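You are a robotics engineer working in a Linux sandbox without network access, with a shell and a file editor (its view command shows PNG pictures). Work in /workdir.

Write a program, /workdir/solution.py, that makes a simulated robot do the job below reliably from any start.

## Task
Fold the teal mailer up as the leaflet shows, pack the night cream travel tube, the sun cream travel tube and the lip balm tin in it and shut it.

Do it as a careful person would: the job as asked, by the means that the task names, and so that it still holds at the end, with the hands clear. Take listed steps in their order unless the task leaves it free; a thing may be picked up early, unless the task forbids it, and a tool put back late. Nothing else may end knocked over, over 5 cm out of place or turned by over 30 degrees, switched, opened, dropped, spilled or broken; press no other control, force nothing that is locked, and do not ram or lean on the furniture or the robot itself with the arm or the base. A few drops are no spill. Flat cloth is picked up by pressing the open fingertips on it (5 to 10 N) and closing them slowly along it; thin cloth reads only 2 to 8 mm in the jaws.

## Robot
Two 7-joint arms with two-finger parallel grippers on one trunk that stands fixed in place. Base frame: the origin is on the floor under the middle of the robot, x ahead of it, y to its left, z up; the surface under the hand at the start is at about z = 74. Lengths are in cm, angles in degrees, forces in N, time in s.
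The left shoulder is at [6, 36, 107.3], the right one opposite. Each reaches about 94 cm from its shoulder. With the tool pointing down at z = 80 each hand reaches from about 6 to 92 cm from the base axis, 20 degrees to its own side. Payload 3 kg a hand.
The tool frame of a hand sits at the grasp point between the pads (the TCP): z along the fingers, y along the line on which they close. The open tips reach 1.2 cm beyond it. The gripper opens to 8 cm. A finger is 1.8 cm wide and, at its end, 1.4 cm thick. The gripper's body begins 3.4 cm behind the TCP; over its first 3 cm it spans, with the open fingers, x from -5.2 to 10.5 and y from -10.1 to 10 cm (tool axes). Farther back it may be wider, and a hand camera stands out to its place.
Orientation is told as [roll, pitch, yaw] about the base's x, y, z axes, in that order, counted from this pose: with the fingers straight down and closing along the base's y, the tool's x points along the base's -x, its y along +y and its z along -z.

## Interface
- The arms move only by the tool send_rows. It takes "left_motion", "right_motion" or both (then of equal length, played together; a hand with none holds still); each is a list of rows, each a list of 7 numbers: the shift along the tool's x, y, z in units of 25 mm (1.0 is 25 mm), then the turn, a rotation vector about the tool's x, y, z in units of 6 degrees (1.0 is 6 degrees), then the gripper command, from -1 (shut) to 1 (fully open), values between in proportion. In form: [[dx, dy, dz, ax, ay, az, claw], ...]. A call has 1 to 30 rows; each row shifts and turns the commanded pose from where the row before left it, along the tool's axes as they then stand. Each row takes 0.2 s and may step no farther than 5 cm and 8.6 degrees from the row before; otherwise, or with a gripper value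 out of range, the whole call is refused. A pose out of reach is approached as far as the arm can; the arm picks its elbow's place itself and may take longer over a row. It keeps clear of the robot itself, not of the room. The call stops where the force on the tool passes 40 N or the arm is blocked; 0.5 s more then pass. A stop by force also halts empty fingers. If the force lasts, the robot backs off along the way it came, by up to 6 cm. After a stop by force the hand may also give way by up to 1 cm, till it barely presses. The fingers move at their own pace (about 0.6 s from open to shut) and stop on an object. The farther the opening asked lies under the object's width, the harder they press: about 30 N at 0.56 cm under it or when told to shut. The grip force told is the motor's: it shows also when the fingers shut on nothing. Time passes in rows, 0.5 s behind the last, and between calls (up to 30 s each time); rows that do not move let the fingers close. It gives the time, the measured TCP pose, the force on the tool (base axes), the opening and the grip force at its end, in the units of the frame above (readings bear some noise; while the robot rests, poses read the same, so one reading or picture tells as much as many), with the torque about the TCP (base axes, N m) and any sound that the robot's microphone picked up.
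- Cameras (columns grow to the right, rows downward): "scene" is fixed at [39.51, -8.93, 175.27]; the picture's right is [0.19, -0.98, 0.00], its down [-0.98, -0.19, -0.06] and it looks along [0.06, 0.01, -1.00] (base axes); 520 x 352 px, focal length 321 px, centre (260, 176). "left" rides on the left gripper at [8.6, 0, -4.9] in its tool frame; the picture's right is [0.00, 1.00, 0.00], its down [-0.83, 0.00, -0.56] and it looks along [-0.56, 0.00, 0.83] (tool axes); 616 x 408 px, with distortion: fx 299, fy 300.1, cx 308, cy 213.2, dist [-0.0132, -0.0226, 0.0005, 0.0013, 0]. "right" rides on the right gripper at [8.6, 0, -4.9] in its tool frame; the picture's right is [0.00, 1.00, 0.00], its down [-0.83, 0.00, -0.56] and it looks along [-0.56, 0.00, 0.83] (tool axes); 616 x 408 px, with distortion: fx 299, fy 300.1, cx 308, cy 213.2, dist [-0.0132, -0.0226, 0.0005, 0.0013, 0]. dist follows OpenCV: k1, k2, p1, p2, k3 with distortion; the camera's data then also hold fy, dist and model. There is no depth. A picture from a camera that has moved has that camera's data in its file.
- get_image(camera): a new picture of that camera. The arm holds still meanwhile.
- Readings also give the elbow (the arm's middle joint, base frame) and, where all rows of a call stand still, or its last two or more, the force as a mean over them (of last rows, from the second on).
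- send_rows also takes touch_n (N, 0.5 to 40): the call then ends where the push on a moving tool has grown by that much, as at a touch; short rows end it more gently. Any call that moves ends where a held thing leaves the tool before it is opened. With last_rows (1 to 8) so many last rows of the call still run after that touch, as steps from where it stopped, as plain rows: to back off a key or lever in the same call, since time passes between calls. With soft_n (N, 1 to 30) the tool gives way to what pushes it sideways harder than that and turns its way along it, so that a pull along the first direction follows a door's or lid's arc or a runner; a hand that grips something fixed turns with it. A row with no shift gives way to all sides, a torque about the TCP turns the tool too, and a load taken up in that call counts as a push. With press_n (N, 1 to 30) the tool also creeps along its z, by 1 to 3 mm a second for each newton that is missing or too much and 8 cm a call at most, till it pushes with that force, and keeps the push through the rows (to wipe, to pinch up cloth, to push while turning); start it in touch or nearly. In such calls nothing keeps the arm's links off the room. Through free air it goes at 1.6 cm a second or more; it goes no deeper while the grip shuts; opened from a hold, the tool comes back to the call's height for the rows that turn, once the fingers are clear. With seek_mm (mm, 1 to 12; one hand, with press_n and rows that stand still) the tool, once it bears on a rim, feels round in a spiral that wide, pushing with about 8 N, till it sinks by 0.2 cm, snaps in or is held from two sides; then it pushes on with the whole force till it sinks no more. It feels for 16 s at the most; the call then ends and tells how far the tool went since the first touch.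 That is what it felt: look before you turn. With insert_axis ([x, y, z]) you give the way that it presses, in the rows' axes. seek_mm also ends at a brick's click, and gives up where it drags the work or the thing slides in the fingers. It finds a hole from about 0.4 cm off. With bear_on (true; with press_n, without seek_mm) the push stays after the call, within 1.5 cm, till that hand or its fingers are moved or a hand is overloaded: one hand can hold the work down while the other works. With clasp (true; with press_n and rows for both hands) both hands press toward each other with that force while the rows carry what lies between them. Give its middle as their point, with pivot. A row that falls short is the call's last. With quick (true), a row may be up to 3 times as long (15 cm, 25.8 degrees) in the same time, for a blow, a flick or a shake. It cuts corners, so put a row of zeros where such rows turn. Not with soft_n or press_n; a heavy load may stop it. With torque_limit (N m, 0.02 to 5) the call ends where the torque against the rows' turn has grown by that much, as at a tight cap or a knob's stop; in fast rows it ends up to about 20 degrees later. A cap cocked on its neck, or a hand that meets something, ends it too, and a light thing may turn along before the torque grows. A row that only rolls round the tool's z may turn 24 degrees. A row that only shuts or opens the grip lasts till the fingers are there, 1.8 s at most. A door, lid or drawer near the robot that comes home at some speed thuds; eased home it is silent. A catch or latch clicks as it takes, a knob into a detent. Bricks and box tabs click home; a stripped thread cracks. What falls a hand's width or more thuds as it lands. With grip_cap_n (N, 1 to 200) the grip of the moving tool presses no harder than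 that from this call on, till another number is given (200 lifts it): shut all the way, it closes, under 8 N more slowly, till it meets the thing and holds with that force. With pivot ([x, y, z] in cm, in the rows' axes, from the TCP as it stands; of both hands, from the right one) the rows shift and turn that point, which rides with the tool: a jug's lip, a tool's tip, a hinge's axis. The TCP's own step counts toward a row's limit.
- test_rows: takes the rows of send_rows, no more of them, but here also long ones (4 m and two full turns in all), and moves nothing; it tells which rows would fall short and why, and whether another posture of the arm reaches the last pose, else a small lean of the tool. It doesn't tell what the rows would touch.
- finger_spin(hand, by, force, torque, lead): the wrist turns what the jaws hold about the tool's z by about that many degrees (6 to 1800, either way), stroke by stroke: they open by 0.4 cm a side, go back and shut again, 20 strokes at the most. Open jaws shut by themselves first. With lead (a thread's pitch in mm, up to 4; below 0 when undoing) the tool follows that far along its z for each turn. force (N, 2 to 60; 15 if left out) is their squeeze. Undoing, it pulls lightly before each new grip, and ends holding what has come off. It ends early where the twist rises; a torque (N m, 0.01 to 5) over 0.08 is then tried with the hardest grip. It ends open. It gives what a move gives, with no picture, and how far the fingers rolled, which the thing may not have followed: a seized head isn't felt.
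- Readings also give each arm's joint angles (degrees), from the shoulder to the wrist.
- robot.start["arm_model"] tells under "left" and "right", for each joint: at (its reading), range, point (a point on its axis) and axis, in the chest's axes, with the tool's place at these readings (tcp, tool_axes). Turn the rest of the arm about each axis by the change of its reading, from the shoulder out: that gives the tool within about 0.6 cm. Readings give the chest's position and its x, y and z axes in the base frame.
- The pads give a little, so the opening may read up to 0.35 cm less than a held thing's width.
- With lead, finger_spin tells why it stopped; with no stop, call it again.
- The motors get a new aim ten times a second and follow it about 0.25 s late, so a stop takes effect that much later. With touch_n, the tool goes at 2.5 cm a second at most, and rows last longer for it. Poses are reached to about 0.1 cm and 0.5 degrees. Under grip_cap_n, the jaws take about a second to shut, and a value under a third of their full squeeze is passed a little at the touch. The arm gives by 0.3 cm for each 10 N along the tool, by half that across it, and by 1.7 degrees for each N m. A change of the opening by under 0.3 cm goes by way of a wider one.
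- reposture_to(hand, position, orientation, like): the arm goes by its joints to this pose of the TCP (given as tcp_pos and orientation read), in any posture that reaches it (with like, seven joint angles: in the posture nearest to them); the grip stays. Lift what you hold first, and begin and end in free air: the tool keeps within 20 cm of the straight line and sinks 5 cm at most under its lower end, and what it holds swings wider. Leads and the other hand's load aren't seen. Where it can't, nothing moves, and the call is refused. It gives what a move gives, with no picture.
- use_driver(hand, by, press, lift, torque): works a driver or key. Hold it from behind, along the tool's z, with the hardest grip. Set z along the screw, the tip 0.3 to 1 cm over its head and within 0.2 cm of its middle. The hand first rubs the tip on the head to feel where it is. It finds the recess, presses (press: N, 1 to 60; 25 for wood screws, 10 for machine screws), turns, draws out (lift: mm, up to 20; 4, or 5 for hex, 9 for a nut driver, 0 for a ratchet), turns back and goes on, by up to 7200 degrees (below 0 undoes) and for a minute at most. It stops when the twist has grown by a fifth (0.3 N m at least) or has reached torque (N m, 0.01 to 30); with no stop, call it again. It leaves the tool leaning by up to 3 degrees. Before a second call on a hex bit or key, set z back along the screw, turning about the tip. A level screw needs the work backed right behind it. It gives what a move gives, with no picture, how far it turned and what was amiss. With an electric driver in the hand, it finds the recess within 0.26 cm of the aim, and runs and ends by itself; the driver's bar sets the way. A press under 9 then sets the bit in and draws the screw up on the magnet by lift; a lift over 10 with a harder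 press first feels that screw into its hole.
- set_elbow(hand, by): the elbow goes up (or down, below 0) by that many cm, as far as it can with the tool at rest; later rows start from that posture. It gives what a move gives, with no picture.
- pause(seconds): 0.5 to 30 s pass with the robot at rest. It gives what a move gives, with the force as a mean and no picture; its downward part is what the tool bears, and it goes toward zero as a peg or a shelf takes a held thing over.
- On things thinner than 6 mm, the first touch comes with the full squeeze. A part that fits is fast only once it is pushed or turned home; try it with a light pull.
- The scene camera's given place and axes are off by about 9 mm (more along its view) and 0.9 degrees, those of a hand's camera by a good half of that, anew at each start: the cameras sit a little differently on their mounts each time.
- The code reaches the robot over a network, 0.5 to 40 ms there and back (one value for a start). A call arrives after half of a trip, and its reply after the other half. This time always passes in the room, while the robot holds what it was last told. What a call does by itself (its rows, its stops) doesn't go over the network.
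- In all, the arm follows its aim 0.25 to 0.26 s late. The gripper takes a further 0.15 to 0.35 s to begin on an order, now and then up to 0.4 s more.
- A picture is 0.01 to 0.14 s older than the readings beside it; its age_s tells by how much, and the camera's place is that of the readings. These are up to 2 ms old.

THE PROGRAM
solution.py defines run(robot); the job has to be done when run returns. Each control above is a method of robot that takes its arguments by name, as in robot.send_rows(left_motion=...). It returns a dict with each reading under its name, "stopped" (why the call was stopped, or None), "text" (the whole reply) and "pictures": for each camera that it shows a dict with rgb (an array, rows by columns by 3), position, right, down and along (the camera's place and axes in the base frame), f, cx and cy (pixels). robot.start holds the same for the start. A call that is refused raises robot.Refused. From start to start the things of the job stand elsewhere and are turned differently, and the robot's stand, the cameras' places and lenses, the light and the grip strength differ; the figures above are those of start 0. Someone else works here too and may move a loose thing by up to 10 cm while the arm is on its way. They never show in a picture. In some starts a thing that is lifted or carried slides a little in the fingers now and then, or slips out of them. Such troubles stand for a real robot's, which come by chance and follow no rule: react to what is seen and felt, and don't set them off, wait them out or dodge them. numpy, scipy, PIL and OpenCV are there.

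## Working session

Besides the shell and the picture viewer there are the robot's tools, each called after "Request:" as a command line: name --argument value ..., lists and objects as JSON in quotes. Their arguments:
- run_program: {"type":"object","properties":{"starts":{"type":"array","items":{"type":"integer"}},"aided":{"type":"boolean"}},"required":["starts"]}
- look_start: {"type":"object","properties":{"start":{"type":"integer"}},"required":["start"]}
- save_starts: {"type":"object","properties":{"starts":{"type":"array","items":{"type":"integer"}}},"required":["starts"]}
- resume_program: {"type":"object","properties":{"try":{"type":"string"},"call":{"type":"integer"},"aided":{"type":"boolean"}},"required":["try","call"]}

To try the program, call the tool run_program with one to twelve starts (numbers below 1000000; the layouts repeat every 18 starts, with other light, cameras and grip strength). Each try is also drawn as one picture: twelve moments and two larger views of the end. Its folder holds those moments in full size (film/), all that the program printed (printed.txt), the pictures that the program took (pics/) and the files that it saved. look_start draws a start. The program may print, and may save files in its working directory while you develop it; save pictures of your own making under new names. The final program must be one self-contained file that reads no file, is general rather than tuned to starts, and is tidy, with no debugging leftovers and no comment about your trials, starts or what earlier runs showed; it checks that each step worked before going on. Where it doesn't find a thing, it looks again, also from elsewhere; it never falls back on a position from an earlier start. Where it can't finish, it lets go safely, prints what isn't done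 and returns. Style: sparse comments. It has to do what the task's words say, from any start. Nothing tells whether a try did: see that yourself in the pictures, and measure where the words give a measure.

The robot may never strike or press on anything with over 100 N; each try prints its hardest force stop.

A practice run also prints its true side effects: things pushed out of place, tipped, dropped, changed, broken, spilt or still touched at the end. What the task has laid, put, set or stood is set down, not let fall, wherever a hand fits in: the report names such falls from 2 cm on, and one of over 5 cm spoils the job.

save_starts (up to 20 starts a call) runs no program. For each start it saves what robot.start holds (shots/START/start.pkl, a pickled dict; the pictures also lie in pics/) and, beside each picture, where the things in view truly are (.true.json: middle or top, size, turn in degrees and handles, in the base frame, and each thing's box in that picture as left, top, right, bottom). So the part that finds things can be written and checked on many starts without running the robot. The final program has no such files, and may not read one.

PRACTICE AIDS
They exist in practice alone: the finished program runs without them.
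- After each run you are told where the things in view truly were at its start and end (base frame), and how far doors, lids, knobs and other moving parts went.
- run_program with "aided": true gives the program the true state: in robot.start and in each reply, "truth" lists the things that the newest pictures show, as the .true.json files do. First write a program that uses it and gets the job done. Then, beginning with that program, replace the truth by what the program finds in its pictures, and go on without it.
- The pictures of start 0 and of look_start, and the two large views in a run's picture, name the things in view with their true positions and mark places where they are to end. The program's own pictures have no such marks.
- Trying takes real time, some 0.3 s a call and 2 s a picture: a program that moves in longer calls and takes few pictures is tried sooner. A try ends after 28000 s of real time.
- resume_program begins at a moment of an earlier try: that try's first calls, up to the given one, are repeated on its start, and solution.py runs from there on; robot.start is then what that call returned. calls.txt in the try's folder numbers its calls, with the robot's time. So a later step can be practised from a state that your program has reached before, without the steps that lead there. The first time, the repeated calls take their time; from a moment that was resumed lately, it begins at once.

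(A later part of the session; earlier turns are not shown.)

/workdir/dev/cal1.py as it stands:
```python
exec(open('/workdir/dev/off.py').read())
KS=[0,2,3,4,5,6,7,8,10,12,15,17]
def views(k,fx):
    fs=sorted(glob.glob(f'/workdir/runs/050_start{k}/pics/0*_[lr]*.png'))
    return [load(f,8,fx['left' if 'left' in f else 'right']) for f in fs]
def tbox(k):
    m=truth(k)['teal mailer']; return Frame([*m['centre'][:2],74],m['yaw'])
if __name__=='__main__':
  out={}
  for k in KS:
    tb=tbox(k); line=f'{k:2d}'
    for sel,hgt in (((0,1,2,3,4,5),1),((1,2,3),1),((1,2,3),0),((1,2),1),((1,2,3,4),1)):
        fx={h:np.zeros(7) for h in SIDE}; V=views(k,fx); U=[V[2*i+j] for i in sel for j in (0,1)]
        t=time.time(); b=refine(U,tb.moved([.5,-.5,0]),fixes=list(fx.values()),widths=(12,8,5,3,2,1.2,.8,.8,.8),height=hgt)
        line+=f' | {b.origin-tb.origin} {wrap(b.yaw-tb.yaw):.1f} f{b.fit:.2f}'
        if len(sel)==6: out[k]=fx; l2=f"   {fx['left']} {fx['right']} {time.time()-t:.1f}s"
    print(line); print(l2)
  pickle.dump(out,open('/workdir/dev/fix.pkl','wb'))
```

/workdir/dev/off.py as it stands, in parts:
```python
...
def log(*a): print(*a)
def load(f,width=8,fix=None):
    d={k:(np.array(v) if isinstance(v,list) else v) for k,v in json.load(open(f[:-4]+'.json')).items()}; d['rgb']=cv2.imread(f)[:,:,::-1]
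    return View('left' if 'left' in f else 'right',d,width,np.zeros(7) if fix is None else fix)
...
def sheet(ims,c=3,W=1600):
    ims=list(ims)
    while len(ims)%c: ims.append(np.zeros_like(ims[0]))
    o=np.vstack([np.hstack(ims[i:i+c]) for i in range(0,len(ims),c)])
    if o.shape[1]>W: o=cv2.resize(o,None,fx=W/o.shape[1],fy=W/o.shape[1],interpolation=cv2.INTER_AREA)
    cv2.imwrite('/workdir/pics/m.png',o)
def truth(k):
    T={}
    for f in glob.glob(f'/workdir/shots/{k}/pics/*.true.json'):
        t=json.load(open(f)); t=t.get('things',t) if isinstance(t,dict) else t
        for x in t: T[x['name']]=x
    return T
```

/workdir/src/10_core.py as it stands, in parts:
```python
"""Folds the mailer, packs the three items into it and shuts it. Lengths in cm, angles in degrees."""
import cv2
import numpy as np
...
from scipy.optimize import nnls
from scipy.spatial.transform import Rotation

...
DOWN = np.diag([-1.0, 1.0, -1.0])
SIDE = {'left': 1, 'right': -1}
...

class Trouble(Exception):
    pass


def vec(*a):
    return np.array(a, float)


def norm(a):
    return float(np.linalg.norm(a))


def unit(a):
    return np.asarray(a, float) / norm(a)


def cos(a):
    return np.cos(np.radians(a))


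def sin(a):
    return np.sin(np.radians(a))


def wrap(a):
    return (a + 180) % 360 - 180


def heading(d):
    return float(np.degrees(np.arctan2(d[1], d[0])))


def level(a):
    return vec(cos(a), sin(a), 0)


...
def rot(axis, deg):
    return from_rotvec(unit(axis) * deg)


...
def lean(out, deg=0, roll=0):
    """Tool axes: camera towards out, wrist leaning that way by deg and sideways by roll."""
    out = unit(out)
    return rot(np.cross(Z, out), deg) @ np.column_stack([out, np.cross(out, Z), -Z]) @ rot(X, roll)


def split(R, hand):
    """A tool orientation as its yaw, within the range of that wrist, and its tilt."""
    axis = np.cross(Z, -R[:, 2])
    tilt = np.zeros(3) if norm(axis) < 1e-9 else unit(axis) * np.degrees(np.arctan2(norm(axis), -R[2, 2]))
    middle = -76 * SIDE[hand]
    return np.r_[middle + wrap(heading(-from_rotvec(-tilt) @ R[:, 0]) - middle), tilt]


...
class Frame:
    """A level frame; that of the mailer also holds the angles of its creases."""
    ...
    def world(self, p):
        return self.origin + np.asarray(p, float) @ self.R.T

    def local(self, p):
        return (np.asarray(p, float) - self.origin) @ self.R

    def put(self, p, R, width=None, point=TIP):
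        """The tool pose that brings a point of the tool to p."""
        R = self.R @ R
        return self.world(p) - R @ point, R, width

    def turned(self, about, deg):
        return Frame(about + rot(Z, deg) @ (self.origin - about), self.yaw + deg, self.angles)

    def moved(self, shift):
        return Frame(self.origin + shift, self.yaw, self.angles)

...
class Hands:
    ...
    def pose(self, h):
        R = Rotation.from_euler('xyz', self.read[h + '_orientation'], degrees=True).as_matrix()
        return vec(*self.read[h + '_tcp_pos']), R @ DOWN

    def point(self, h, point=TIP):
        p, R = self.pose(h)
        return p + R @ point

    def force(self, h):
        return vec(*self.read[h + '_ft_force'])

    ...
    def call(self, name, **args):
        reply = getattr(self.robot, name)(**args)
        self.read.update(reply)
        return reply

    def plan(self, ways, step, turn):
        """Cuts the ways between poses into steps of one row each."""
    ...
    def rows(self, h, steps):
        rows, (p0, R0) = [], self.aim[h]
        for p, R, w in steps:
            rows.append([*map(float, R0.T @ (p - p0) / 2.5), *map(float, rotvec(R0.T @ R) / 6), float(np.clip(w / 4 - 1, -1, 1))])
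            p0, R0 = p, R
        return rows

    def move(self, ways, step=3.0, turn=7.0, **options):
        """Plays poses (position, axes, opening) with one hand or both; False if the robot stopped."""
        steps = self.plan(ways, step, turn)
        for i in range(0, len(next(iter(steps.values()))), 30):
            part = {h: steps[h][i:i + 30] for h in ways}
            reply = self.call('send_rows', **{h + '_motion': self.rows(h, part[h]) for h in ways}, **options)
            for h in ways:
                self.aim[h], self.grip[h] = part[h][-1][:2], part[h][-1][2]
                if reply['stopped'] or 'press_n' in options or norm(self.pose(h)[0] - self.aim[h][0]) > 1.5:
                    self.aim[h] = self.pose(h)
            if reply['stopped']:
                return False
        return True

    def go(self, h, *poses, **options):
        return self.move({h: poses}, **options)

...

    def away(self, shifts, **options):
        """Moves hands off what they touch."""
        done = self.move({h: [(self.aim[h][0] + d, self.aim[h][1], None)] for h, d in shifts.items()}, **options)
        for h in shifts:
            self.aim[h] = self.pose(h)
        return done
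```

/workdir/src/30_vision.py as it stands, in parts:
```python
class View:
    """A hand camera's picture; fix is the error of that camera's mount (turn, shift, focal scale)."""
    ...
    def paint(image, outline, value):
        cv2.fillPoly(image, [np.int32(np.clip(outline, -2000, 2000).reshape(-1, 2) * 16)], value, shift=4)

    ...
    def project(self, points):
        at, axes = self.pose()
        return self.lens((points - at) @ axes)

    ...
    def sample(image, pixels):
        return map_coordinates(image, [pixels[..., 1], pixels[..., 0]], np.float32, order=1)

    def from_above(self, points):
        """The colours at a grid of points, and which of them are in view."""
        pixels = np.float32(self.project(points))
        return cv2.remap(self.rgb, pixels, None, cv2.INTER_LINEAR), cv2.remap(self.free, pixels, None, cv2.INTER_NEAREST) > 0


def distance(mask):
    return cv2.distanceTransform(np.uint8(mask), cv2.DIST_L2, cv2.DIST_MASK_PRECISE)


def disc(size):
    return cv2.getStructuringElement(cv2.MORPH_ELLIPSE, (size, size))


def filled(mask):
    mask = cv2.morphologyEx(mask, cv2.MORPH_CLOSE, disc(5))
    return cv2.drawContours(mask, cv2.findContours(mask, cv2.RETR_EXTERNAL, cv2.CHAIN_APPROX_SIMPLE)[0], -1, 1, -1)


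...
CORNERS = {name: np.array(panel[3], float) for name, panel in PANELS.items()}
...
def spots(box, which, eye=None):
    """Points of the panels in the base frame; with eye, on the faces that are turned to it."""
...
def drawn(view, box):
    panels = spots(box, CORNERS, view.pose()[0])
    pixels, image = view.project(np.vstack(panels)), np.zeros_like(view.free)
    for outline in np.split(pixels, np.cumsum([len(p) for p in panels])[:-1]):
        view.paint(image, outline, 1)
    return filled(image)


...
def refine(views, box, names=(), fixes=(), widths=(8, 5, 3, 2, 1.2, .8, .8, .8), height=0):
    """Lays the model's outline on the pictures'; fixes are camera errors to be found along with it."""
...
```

```bash
cd /workdir && python3 - <<'EOF'
s=open('src/30_vision.py').read()
old=s[s.index("    def from_above"):s.index("def distance")]
new='''    def cast(self, pixels, z):
        """Where the rays through these pixels meet the height z."""
        d, (at, axes), k = self.data, self.pose(), 1 + self.fix[6] / 100
        K = np.array([[d['f'] * k, 0, d['cx']], [0, d.get('fy', d['f']) * k, d['cy']], [0, 0, 1]])
        flat = cv2.undistortPoints(np.float64(pixels).reshape(-1, 1, 2) + .5, K, np.float64(d.get('dist', np.zeros(5))))[:, 0]
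        rays = np.column_stack([flat, np.ones(len(flat))]) @ axes.T
        return at + rays * ((z - at[2]) / np.minimum(rays[:, 2], -.05))[:, None]


'''
s=s.replace(old,new)
open('src/30_vision.py','w').write(s)
EOF
cat > src/35_things.py <<'EOF'


class Table:
    """The near edge of the table top and the room on it, told by the colour around the blank."""
    STEP, CORNER = .25, vec(15, -80)

    def __init__(self, views, box, items):
        self.z = box.origin[2]
        cells = np.stack(np.meshgrid(np.arange(380), np.arange(640), indexing='ij'), -1) * self.STEP + self.CORNER
        points, bare, seen = np.dstack([cells, np.full(cells.shape[:2], self.z)]), 0, 0
        for view in views:
            off = distance(1 - drawn(view, box))
            ring = (off > 8) & (off < 45) & (view.free > 0)
            if ring.sum() > 2000:
                tint = np.log(cv2.GaussianBlur(view.rgb, (0, 0), 1) + 8)
                tint -= np.median(tint[ring], 0)
                alike = np.linalg.norm(tint - tint.mean(2, keepdims=True), axis=2) < .05
                pixels = view.project(points)
                shown = view.sample(view.free, pixels) > .5
                bare, seen = bare + shown * view.sample(np.uint8(alike), pixels), seen + shown
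        parts = cv2.connectedComponentsWithStats(cv2.morphologyEx(np.uint8(bare > .45 * seen), cv2.MORPH_OPEN, disc(7)))
        top = np.isin(parts[1], 1 + np.flatnonzero(parts[2][1:, cv2.CC_STAT_AREA] * self.STEP ** 2 > 150))
        loose = np.zeros(top.shape, np.uint8)
        for outline in spots(box, CORNERS):
            View.paint(loose, self.cell(outline)[:, ::-1], 1)
        loose = cv2.dilate(loose, disc(7))
        for item in items:
            cv2.circle(loose, np.int32(self.cell(item.origin)[::-1]), int(8 / self.STEP), 1, -1)
        first = top.argmax(0)
        use = np.flatnonzero((first > 3) & (abs(cells[0, :, 1]) < 45))
        use = use[(loose[first[use] - 3, use] == 0) & (seen[first[use] - 3, use] > 0)]
        if len(use) < 60:
            raise Trouble('the table edge was not found')
        slope, x = siegelslopes(cells[first[use], use, 0] - self.STEP / 2, cells[0, use, 1])
        self.edge = Frame((x, 0, self.z), -np.degrees(np.arctan(slope)))
        before = self.edge.local(points)[..., 0] < 1
        self.support = distance((top | loose) & ~before) * self.STEP
        self.clear = distance(top | loose | before) * self.STEP

    def cell(self, p):
        return (np.asarray(p)[..., :2] - self.CORNER) / self.STEP

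    def room(self, points, standing=False):
        """The distance to the nearest fixed thing or table end; with standing, also to the near edge."""
        cells = self.cell(points).reshape(-1, 2)
        return map_coordinates(self.support if standing else self.clear, cells.T, order=1)


def ring(radius, centre, u, v):
    return [centre + radius * (u * cos(a) + v * sin(a)) for a in range(0, 360, 20)]


# The coloured part of each item, lying with its cap towards x; the colour test; the width in the jaws.
TUBE = np.array(ring(1.25, vec(3.3, 0, 1.27), Y, Z) + [(-5, -1.9, .1), (-5, 1.9, .1)])
TIN = np.array(ring(2.2, .1 * Z, X, Y) + ring(2.2, 1.75 * Z, X, Y))
ITEMS = {'lip balm tin': (TIN, lambda r, g, b: r - b > .27 * (r + b) + 3, 4.3),
         'sun cream tube': (TUBE, lambda r, g, b: r - b > .27 * (r + b) + 3, 2.9),
         'night cream tube': (TUBE, lambda r, g, b: b - g > .1 * (b + g) + 3, 2.9)}


def coloured(view, name):
    r, g, b = view.rgb.transpose(2, 0, 1)
    return filled(cv2.morphologyEx(np.uint8(ITEMS[name][1](r, g, b) & (r > g) & (view.free > 0)), cv2.MORPH_OPEN, disc(3)))


def shape(points):
    """The convex outline of points seen from above, its middle and the heading of its long axis."""
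    outline = cv2.convexHull(np.float32(points[:, :2]))
    m = cv2.moments(outline)
    return outline, vec(m['m10'], m['m01'], 0) / max(m['m00'], 1e-6), heading((m['mu20'] - m['mu02'], 2 * m['mu11'])) / 2


def sightings(view, name, floor):
    """The places at which coloured patches could be this item, with their likeness."""
    model, eye, z = ITEMS[name][0], view.pose()[0], floor + 1
    inside = cv2.erode(view.free, disc(5))
    for contour in cv2.findContours(coloured(view, name), cv2.RETR_EXTERNAL, cv2.CHAIN_APPROX_NONE)[0]:
        pixels = contour[:, 0]
        if cv2.contourArea(contour) < 120 or not inside[pixels[:, 1], pixels[:, 0]].all():
            continue
        seen, middle, axis = shape(view.cast(pixels, z))
        options = []
        for yaw in (axis, axis + 180) if model is TUBE else (0,):
            item = Frame(middle + floor * Z, yaw)
            for _ in range(4):
                rays = item.world(model) - eye
                outline, centre, long = shape(eye + rays * ((z - eye[2]) / rays[:, 2])[:, None])
                item = item.moved(middle - centre).turned(middle, wrap(2 * (axis - long)) / 2 if model is TUBE else 0)
            both = cv2.intersectConvexConvex(seen, outline)[0]
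            item.likeness = both / (cv2.contourArea(seen) + cv2.contourArea(outline) - both)
            item.range = norm(item.origin - eye) ** 2 / (eye[2] - floor)
            options.append((view.sample(view.rgb[..., 2], view.project(item.world([(4.2, 0, 1.6), (4.6, 0, 1.6)]))).mean(), item))
        yield max(options, key=lambda option: option[0])[1]


def find_item(views, name, floor):
    found = [item for view in views for item in sightings(view, name, floor) if item.likeness > .7]
    return max(found, key=lambda item: item.likeness - item.range / 300, default=None)
EOF
sed -i 's/^from scipy.spatial.transform import Rotation/from scipy.spatial.transform import Rotation\nfrom scipy.stats import siegelslopes/' src/10_core.py
cat > /tmp/b.py <<'EOF'
exec(open('/workdir/dev/cal1.py').read().split("if __name__")[0])
TN={'lip balm tin':'lip balm tin','sun cream tube':'sun cream travel tube','night cream tube':'night cream travel tube'}
ims=[]; ERR={n:[] for n in ITEMS}; tabs={}
for k in KS:
    fx={h:np.zeros(7) for h in SIDE}; V=views(k,fx)[2:]; b=refine(V,tbox(k),fixes=list(fx.values()),widths=(12,8,5,3,2,1.2,.8,.8)); T=truth(k); line=f'{k:2d}'; its={}
    for n in ITEMS:
        t=T[TN[n]]; tf=Frame([*t['centre'][:2],74],t['yaw']-90 if 'tube' in n else 0); it=its[n]=find_item(V,n,74)
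        line+=f' | {tf.local(it.origin)[:2]} {wrap(it.yaw-tf.yaw):.0f} l{it.likeness:.2f} r{it.range:.0f}' if it else ' | none'
        for v in V:
            for i in sightings(v,n,74): ERR[n].append((*tf.local(i.origin)[:2],wrap(i.yaw-tf.yaw),i.likeness,i.range))
    t0=time.time(); tab=Table(V,b,its.values()); print(line,tab.edge.origin[0].round(2),round(tab.edge.yaw,1),'%.1fs'%(time.time()-t0)); tabs[k]=(tab.__dict__,{n:(i.origin,i.yaw) for n,i in its.items()})
    im=np.dstack([np.clip(tab.clear*12,0,255)+60*(tab.clear>0),np.clip(tab.support*12,0,255),60*(tab.clear>0)]).clip(0,255).astype(np.uint8)[::-1,::-1].copy(); ims.append(im)
sheet(ims,4,1400)
for n,e in ERR.items():
    e=np.array(e); g=np.hypot(e[:,0],e[:,1])<2
    print(n,'wrong max like',e[~g,3].max(initial=0).round(2),'right n',g.sum(),'min like',np.percentile(e[g,3],[0,10,50]),'flips',(abs(e[g,2])>90).sum())
    for lo,hi in ((0,30),(30,50),(50,90),(90,900)):
        m=g&(e[:,4]>lo)&(e[:,4]<=hi)&(e[:,3]>.7)&(abs(e[:,2])<90)
        if m.any(): print('  ',lo,m.sum(),e[m,:4].mean(0),e[m,:4].std(0))
pickle.dump({k:({**d,'edge':(d['edge'].origin,d['edge'].yaw)},i) for k,(d,i) in tabs.items()},open('dev/tabs.pkl','wb'))
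EOF
python3 /tmp/b.py 2>&1 | grep -v Warn
```

```text
 0 | [0.09 0.06] 0 l0.91 r52 | [ 0.05 -0.32] -0 l0.92 r33 | [-0.04  0.05] 0 l0.95 r26 30.62 0.0 0.9s
 2 | [0.14 0.15] 0 l0.96 r45 | [-0.1  -0.18] -0 l0.92 r28 | [-0.03  0.23] 0 l0.95 r28 40.62 0.0 0.7s
 3 | [0.18 0.16] 0 l0.96 r32 | [-0.17 -0.23] 0 l0.92 r28 | [-0.04 -0.  ] 1 l0.95 r45 35.62 0.0 0.8s
 4 | [0.05 0.33] 0 l0.97 r30 | [-0.13 -0.31] -0 l0.93 r29 | [-0.13  0.13] 0 l0.93 r29 40.38 0.0 0.8s
 5 | [0.01 0.28] 0 l0.98 r40 | [-0.16 -0.23] 0 l0.88 r30 | [-0.06  0.18] -0 l0.95 r27 45.38 0.0 0.9s
 6 | [-0.06  0.23] 0 l0.96 r43 | [-0.06 -0.16] 0 l0.93 r28 | [-0.2   0.25] 1 l0.97 r24 35.62 0.0 0.8s
 7 | [0.05 0.04] 0 l0.95 r40 | [ 0.02 -0.16] 1 l0.94 r29 | [-0.03  0.17] 0 l0.95 r28 30.38 0.0 0.9s
 8 | [-0.22  0.24] 0 l0.88 r80 | [ 0.11 -0.34] -0 l0.94 r27 | [0.05 0.14] -1 l0.97 r28 40.38 0.0 0.8s
10 | [0.05 0.45] 0 l0.96 r30 | [-0.17 -0.23] 0 l0.92 r30 | [-0.09  0.08] 0 l0.93 r28 35.5 0.2 1.1s
12 | [0.11 0.12] 0 l0.97 r30 | [-0.12 -0.17] 0 l0.92 r27 | [0.08 0.23] 1 l0.95 r27 35.62 0.0 1.2s
15 | [0.11 0.13] 0 l0.95 r50 | [-0.27 -0.19] 0 l0.93 r26 | [-0.09  0.06] 1 l0.93 r46 40.62 0.0 1.1s
17 | [0.15 0.26] 0 l0.97 r30 | [-0.18 -0.3 ] -1 l0.92 r30 | [-0.09  0.09] 0 l0.96 r28 35.62 0.0 1.1s
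lip balm tin wrong max like 0.69 right n 54 min like [0.25 0.57 0.86] flips 0
   0 3 [0.09 0.22 0.   0.95] [0.02 0.09 0.   0.03]
   30 19 [0.08 0.11 0.   0.91] [0.13 0.16 0.   0.07]
   50 11 [0.01 0.06 0.   0.9 ] [0.09 0.12 0.   0.03]
   90 8 [-0.03  0.75  0.    0.77] [0.14 0.43 0.   0.06]
sun cream tube wrong max like 0.61 right n 75 min like [0.42 0.74 0.9 ] flips 0
   0 11 [-0.12 -0.21  0.23  0.93] [0.14 0.09 0.74 0.01]
   30 37 [-0.14 -0.08  0.18  0.9 ] [0.18 0.09 0.89 0.03]
   50 5 [-0.42 -0.07 -0.62  0.83] [0.29 0.11 1.01 0.04]
   90 15 [-0.21 -0.62 -0.72  0.83] [0.21 0.19 2.31 0.05]
night cream tube wrong max like 0.0 right n 68 min like [0.33 0.55 0.92] flips 0
   0 15 [-0.08  0.14  0.23  0.95] [0.1  0.06 0.34 0.01]
   30 26 [-0.09  0.    0.31  0.93] [0.18 0.07 0.49 0.03]
   50 7 [-0.44  0.03  0.08  0.86] [0.12 0.06 0.48 0.04]
   90 10 [-0.23  0.45  1.29  0.79] [0.19 0.23 1.4  0.06]
```

View /workdir/pics/m.png

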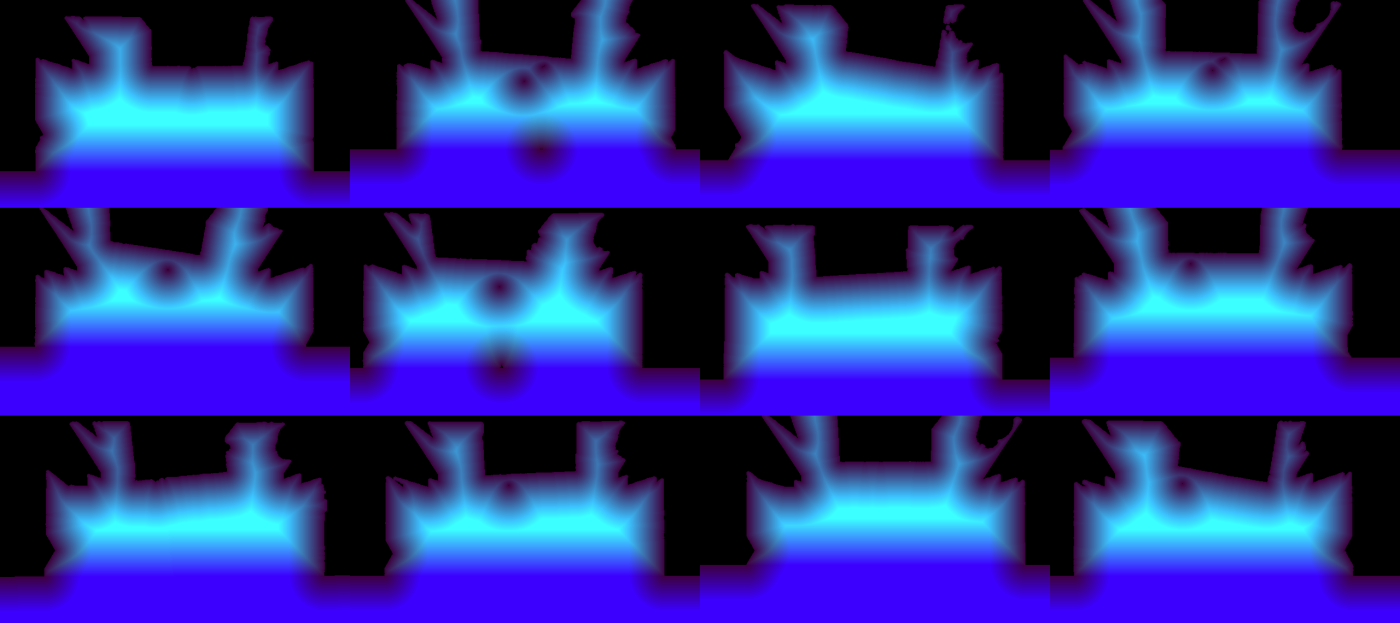

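```bash
cd /workdir && cp -r src dev/src_ctx5 && python3 - <<'EOF'
s=open('src/35_things.py').read()
s=s.replace("""        self.support = distance((top | loose) & ~before) * self.STEP
        self.clear = distance(top | loose | before) * self.STEP
""","""        clear = cv2.morphologyEx(top | loose | before, cv2.MORPH_CLOSE, disc(15))
        self.clear, self.support = distance(clear) * self.STEP, distance(clear & ~before) * self.STEP
""")
open('src/35_things.py','w').write(s)

s=open('src/10_core.py').read()
s=s.replace('''class Trouble(Exception):
    pass
''','''class Trouble(Exception):
    """A step went wrong; it may be tried again."""


class GiveUp(Exception):
    """The job cannot be finished."""
''')
old=s[s.index("    def move(self"):s.index("    def go(self")]
new='''    def move(self, ways, step=3.0, turn=7.0, miss=3.0, **options):
        """Plays poses (position, axes, opening) with one hand or both; False if a wanted touch ended them."""
        steps = self.plan(ways, step, turn)
        for i in range(0, len(next(iter(steps.values()))), 30):
            part = {h: steps[h][i:i + 30] for h in ways}
            reply = self.call('send_rows', **{h + '_motion': self.rows(h, part[h]) for h in ways}, **options)
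            short = {h: norm(self.pose(h)[0] - part[h][-1][0]) for h in ways}
            for h in ways:
                self.aim[h], self.grip[h] = part[h][-1][:2], part[h][-1][2]
                if reply['stopped'] or 'press_n' in options or short[h] > 1.5:
                    self.aim[h] = self.pose(h)
            if reply['stopped'] and 'touch_n' in options:
                return False
            if reply['stopped']:
                raise Trouble(reply['stopped'])
        if max(short.values()) > miss and 'press_n' not in options:
            raise Trouble('a pose was out of reach')
        return True

'''
s=s.replace(old,new)
old=s[s.index("    def away(self"):]
new='''    def away(self, shifts, **options):
        """Moves hands off what they touch."""
        self.move({h: [(self.aim[h][0] + d, self.aim[h][1], None)] for h, d in shifts.items()}, miss=np.inf, **options)
        for h in shifts:
            self.aim[h] = self.pose(h)

    def straighten(self, h, p, R):
        """Brings an arm that has wound itself up, or is stuck short of this pose, back to its plain posture."""
        plain = vec(20, -5, -7, 129, 0, 56, -76)
        if norm(self.pose(h)[0] - p) > 3 or max(abs(self.read[h + '_joint angles'] - plain)[[0, 2, 4]]) > 40:
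            orientation = Rotation.from_matrix(R @ DOWN).as_euler('xyz', degrees=True)
            self.call('reposture_to', hand=h, position=p.tolist(), orientation=orientation.tolist(), like=plain.tolist())
            self.aim[h] = self.pose(h)
'''
s=s.replace(old,new)
s=s.replace('''        reply = getattr(self.robot, name)(**args)
''','''        try:
            reply = getattr(self.robot, name)(**args)
        except self.robot.Refused as refusal:
            raise Trouble(str(refusal))
''')
s=s.replace('''    def moved(self, shift):''','''    def angle(self, name):
        return self.angles.get(name, 0)

    def moved(self, shift):''')
open('src/10_core.py','w').write(s)
EOF
cat > src/40_slide.py <<'EOF'


# Places on the right half of the flat blank where a finger can push: x, y, outward heading.
RIM = [(7, -11.1, -90), (14.2, -8.4, 0), (18.3, -5.17, -87), (20.8, 0, 0), (18.3, 5.17, 87), (14.2, 8.4, 0),
       (12.75, 17.8, 0), (10.9, 20.5, 69), (7.7, 24.4, 0), (4.5, 27, 90)]
RIM += [(-x, y, 180 - a) for x, y, a in RIM]
MIDDLE = vec(0, 5.5, 0)


def centred(middle, yaw):
    return Frame(middle - rot(Z, yaw) @ MIDDLE, yaw)


def between(a, b, t):
    return centred((1 - t) * a.world(MIDDLE) + t * b.world(MIDDLE), a.yaw + t * wrap(b.yaw - a.yaw))


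def pusher(h, frames, place, table):
    """The heading of the camera for this hand at a rim place; None where it has no room or reach."""
    x, y, a = place
    tips = np.array([f.world(vec(x, y, 0) + 1.4 * level(a)) for f in frames])
    reach = np.linalg.norm(tips[:, :2] - (6, 36 * SIDE[h]), axis=1)
    if table.room(tips).min() < 1.8 or reach.min() < 28 or reach.max() > 78:
        return None
    camera = a if abs(wrap(frames[1].yaw + a - 90 * SIDE[h])) < 100 else a + 180
    corners = vec(x, y, 0) + 1.4 * level(a) + np.array([(10, 0, 0), (3, 10, 0), (3, -10, 0), (-3, 10, 0), (-3, -10, 0)]) @ rot(Z, camera).T
    return camera if min(table.room(f.world(corners)).min() for f in frames) > .3 else None


def push_places(box, goal, table):
    """The two rim places from which the blank is best pushed to goal, with their cost."""
    frames = [between(box, goal, t) for t in (0, .5, 1)]
    rooms = [table.room(np.vstack(spots(between(box, goal, t), CORNERS))).min() for t in np.linspace(0, 1, 7)]
    best = (np.inf, None)
    if min(rooms) < min(rooms[0] - .1, 2):
        return best
    shift, spin, radius = goal.world(MIDDLE) - box.world(MIDDLE), np.radians(wrap(goal.yaw - box.yaw)), 13.5
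    loads = [unit(np.r_[(shift @ f.R)[:2], radius * spin]) for f in frames]
    usable = [[(*place, camera) for place in RIM if (camera := pusher(h, frames, place, table)) is not None] for h in SIDE]
    for left, right in product(*usable):
        ends = np.array([f.world([[*left[:2], 0], [*right[:2], 0]]) for f in frames])
        span = norm(ends[0, 0] - ends[0, 1])
        slant = max(abs(wrap(heading(a - b) - 90)) for a, b in ends)
        if span < 22 or slant > 75:
            continue
        for cone in (3, 10, 17, 24, 31):
            pushes = [(vec(x, y, 0) - MIDDLE, -level(a + c)) for x, y, a, _ in (left, right) for c in (-cone, cone)]
            A = np.array([[f[0], f[1], np.cross(p, f)[2] / radius] for p, f in pushes]).T
            fits = [nnls(A, w) for w in loads]
            if max(r for _, r in fits) < .02:
                cost = cone + max(slant - 50, 0) + 8 * max(x.sum() for x, _ in fits) + 30 * (span < 26)
                best = min(best, (cost, {'left': left, 'right': right}), key=lambda b: b[0])
                break
    return best


def plan_push(box, goal, table):
    """The next stroke: the blank is turned where there is most room, then brought to goal."""
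    turn, now, end = wrap(goal.yaw - box.yaw), box.world(MIDDLE), goal.world(MIDDLE)
    aside = end + max(49 - end[0], 0) * X
    plans = []
    for most in (60, 45, 30, 15, 0):
        part = np.clip(turn, -most, most)
        for to in (end if abs(turn - part) < 4 else aside, vec(aside[0], *now[1:]), now):
            if abs(part) > 3 or norm(to - now) > (3 if to is not end else .2):
                cost, places = push_places(box, centred(to, box.yaw + part), table)
                plans.append((cost + .6 * abs(turn - part) + 15 * (to is not end) + norm(to - end), centred(to, box.yaw + part), places))
    cost, to, places = min(plans, key=lambda plan: plan[0], default=(0, None, None))
    if places is None:
        raise Trouble('there is no room to push the blank')
    return to, places


def push_blank(H, box, goal, places):
    """Two fingertips, just clear of the table, push the flat blank by its rim."""
    def poses(t, off, z):
        f = between(box, goal, t)
        return {h: f.put(vec(x, y, z[h]) + (off + .88) * level(a), lean(level(camera)), 0) for h, (x, y, a, camera) in places.items()}

    hover = {h: .4 for h in SIDE}
    high, low = poses(0, 1, {h: 9 for h in SIDE}), poses(0, 1, hover)
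    H.move({h: [high[h], low[h]] for h in SIDE})
    n = int(np.ceil(max(norm(poses(1, 0, hover)[h][0] - poses(0, 0, hover)[h][0]) for h in SIDE) / 3))
    for i, (t, off) in enumerate([(0, 1), (0, 1), (0, 0)] + [(i / n, 0) for i in range(1, n + 1)]):
        heights = {h: box.local(H.point(h))[2] for h in SIDE}
        if any(heights[h] > .22 and H.force(h)[2] > 2.5 for h in SIDE):
            log('   riding at', t, heights)  #DBG
            break
        for h in SIDE:
            hover[h] -= (.9 if i == 0 else .4) * (heights[h] - .08 - .02 * max(H.force(h)[2] - 1, 0))
        H.move({h: [p] for h, p in poses(t, off, hover).items()}, step=.6 if off == 0 else .08)
    H.away({h: 9 * Z for h in SIDE})
EOF
sed -i 's/^import cv2$/from itertools import product\n\nimport cv2/' src/10_core.py
cat > /tmp/c.py <<'EOF'
exec(open('/workdir/dev/cal1.py').read().split("if __name__")[0])
F=pickle.load(open('dev/fix.pkl','rb')); tabs={}
for k in KS:
    V=views(k,F[k])[2:]; b=tbox(k); its={n:find_item(V,n,74) for n in ITEMS}; tab=Table(V,b,its.values())
    tabs[k]=({**tab.__dict__,'edge':(tab.edge.origin,tab.edge.yaw)},{n:(i.origin,i.yaw) for n,i in its.items()})
pickle.dump(tabs,open('dev/tabs.pkl','wb'))
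EOF
python3 /tmp/c.py
cat > dev/plan.py <<'EOF'
exec(open('/workdir/dev/cal1.py').read().split("if __name__")[0])
tabs=pickle.load(open('/workdir/dev/tabs.pkl','rb'))
def table(k):
    t=Table.__new__(Table); t.__dict__.update(tabs[k][0]); t.edge=Frame(*t.edge); return t
if __name__=='__main__':
  for k in KS:
    t=table(k); b=tbox(k); goal=Frame(t.edge.world((8.65,0,0)),t.edge.yaw-90); line=f'{k} e{t.edge.origin[0]:.0f} {b.world(MIDDLE)[:2].round()} {b.yaw:.0f}'
    for i in range(9):
        if abs(wrap(goal.yaw-b.yaw))<4 and norm(goal.origin-b.origin)<.7: break
        t0=time.time()
        try: to,pl=plan_push(b,goal,t)
        except Trouble as e: line+=' STUCK'; break
        line+=f" > {to.world(MIDDLE)[:2].round()} {to.yaw:.0f} c{push_places(b,to,t)[0]:.0f}"; b=to
    print(line,'%.1fs'%(time.time()-t0))
EOF
python3 dev/plan.py
```

```text
0 e31 [57. -1.] -128 > [45.  0.] -90 c27 1.2s
2 e40 [61. -4.] -131 > [55.  0.] -90 c16 1.2s
3 e36 [57. -1.] -8 > [57. -1.] -68 c9 > [50.  0.] -90 c27 1.7s
4 e40 [65.  7.] -155 > [55.  0.] -110 c18 > [55.  0.] -90 c9 1.5s
5 e45 [65.  3.] 89 > [65.  3.] 29 c9 > [65.  3.] -31 c19 > [60.  0.] -90 c30 1.2s
6 e36 [50. 12.] 157 > [50. 12.] -143 c16 > [50.  0.] -90 c31 2.0s
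7 e30 [52.  6.] 102 > [52.  6.] 162 c12 > [52.  6.] -153 c19 > [45.  0.] -93 c29 2.2s
8 e40 [61. 12.] 166 > [61. 12.] -149 c19 > [55.  0.] -90 c34 1.9s
10 e35 [54. -8.] -13 > [54. -8.] -73 c9 > [50.  0.] -88 c14 2.3s
12 e36 [59. -2.] -40 > [50.  0.] -90 c33 1.8s
15 e41 [ 57. -10.] 0 > [ 57. -10.] -60 c9 > [55.  0.] -90 c25 2.0s
17 e36 [62.  8.] 70 > [50.  0.] 25 c26 > [50.  0.] -35 c18 > [50.  0.] -90 c11 2.3s
```

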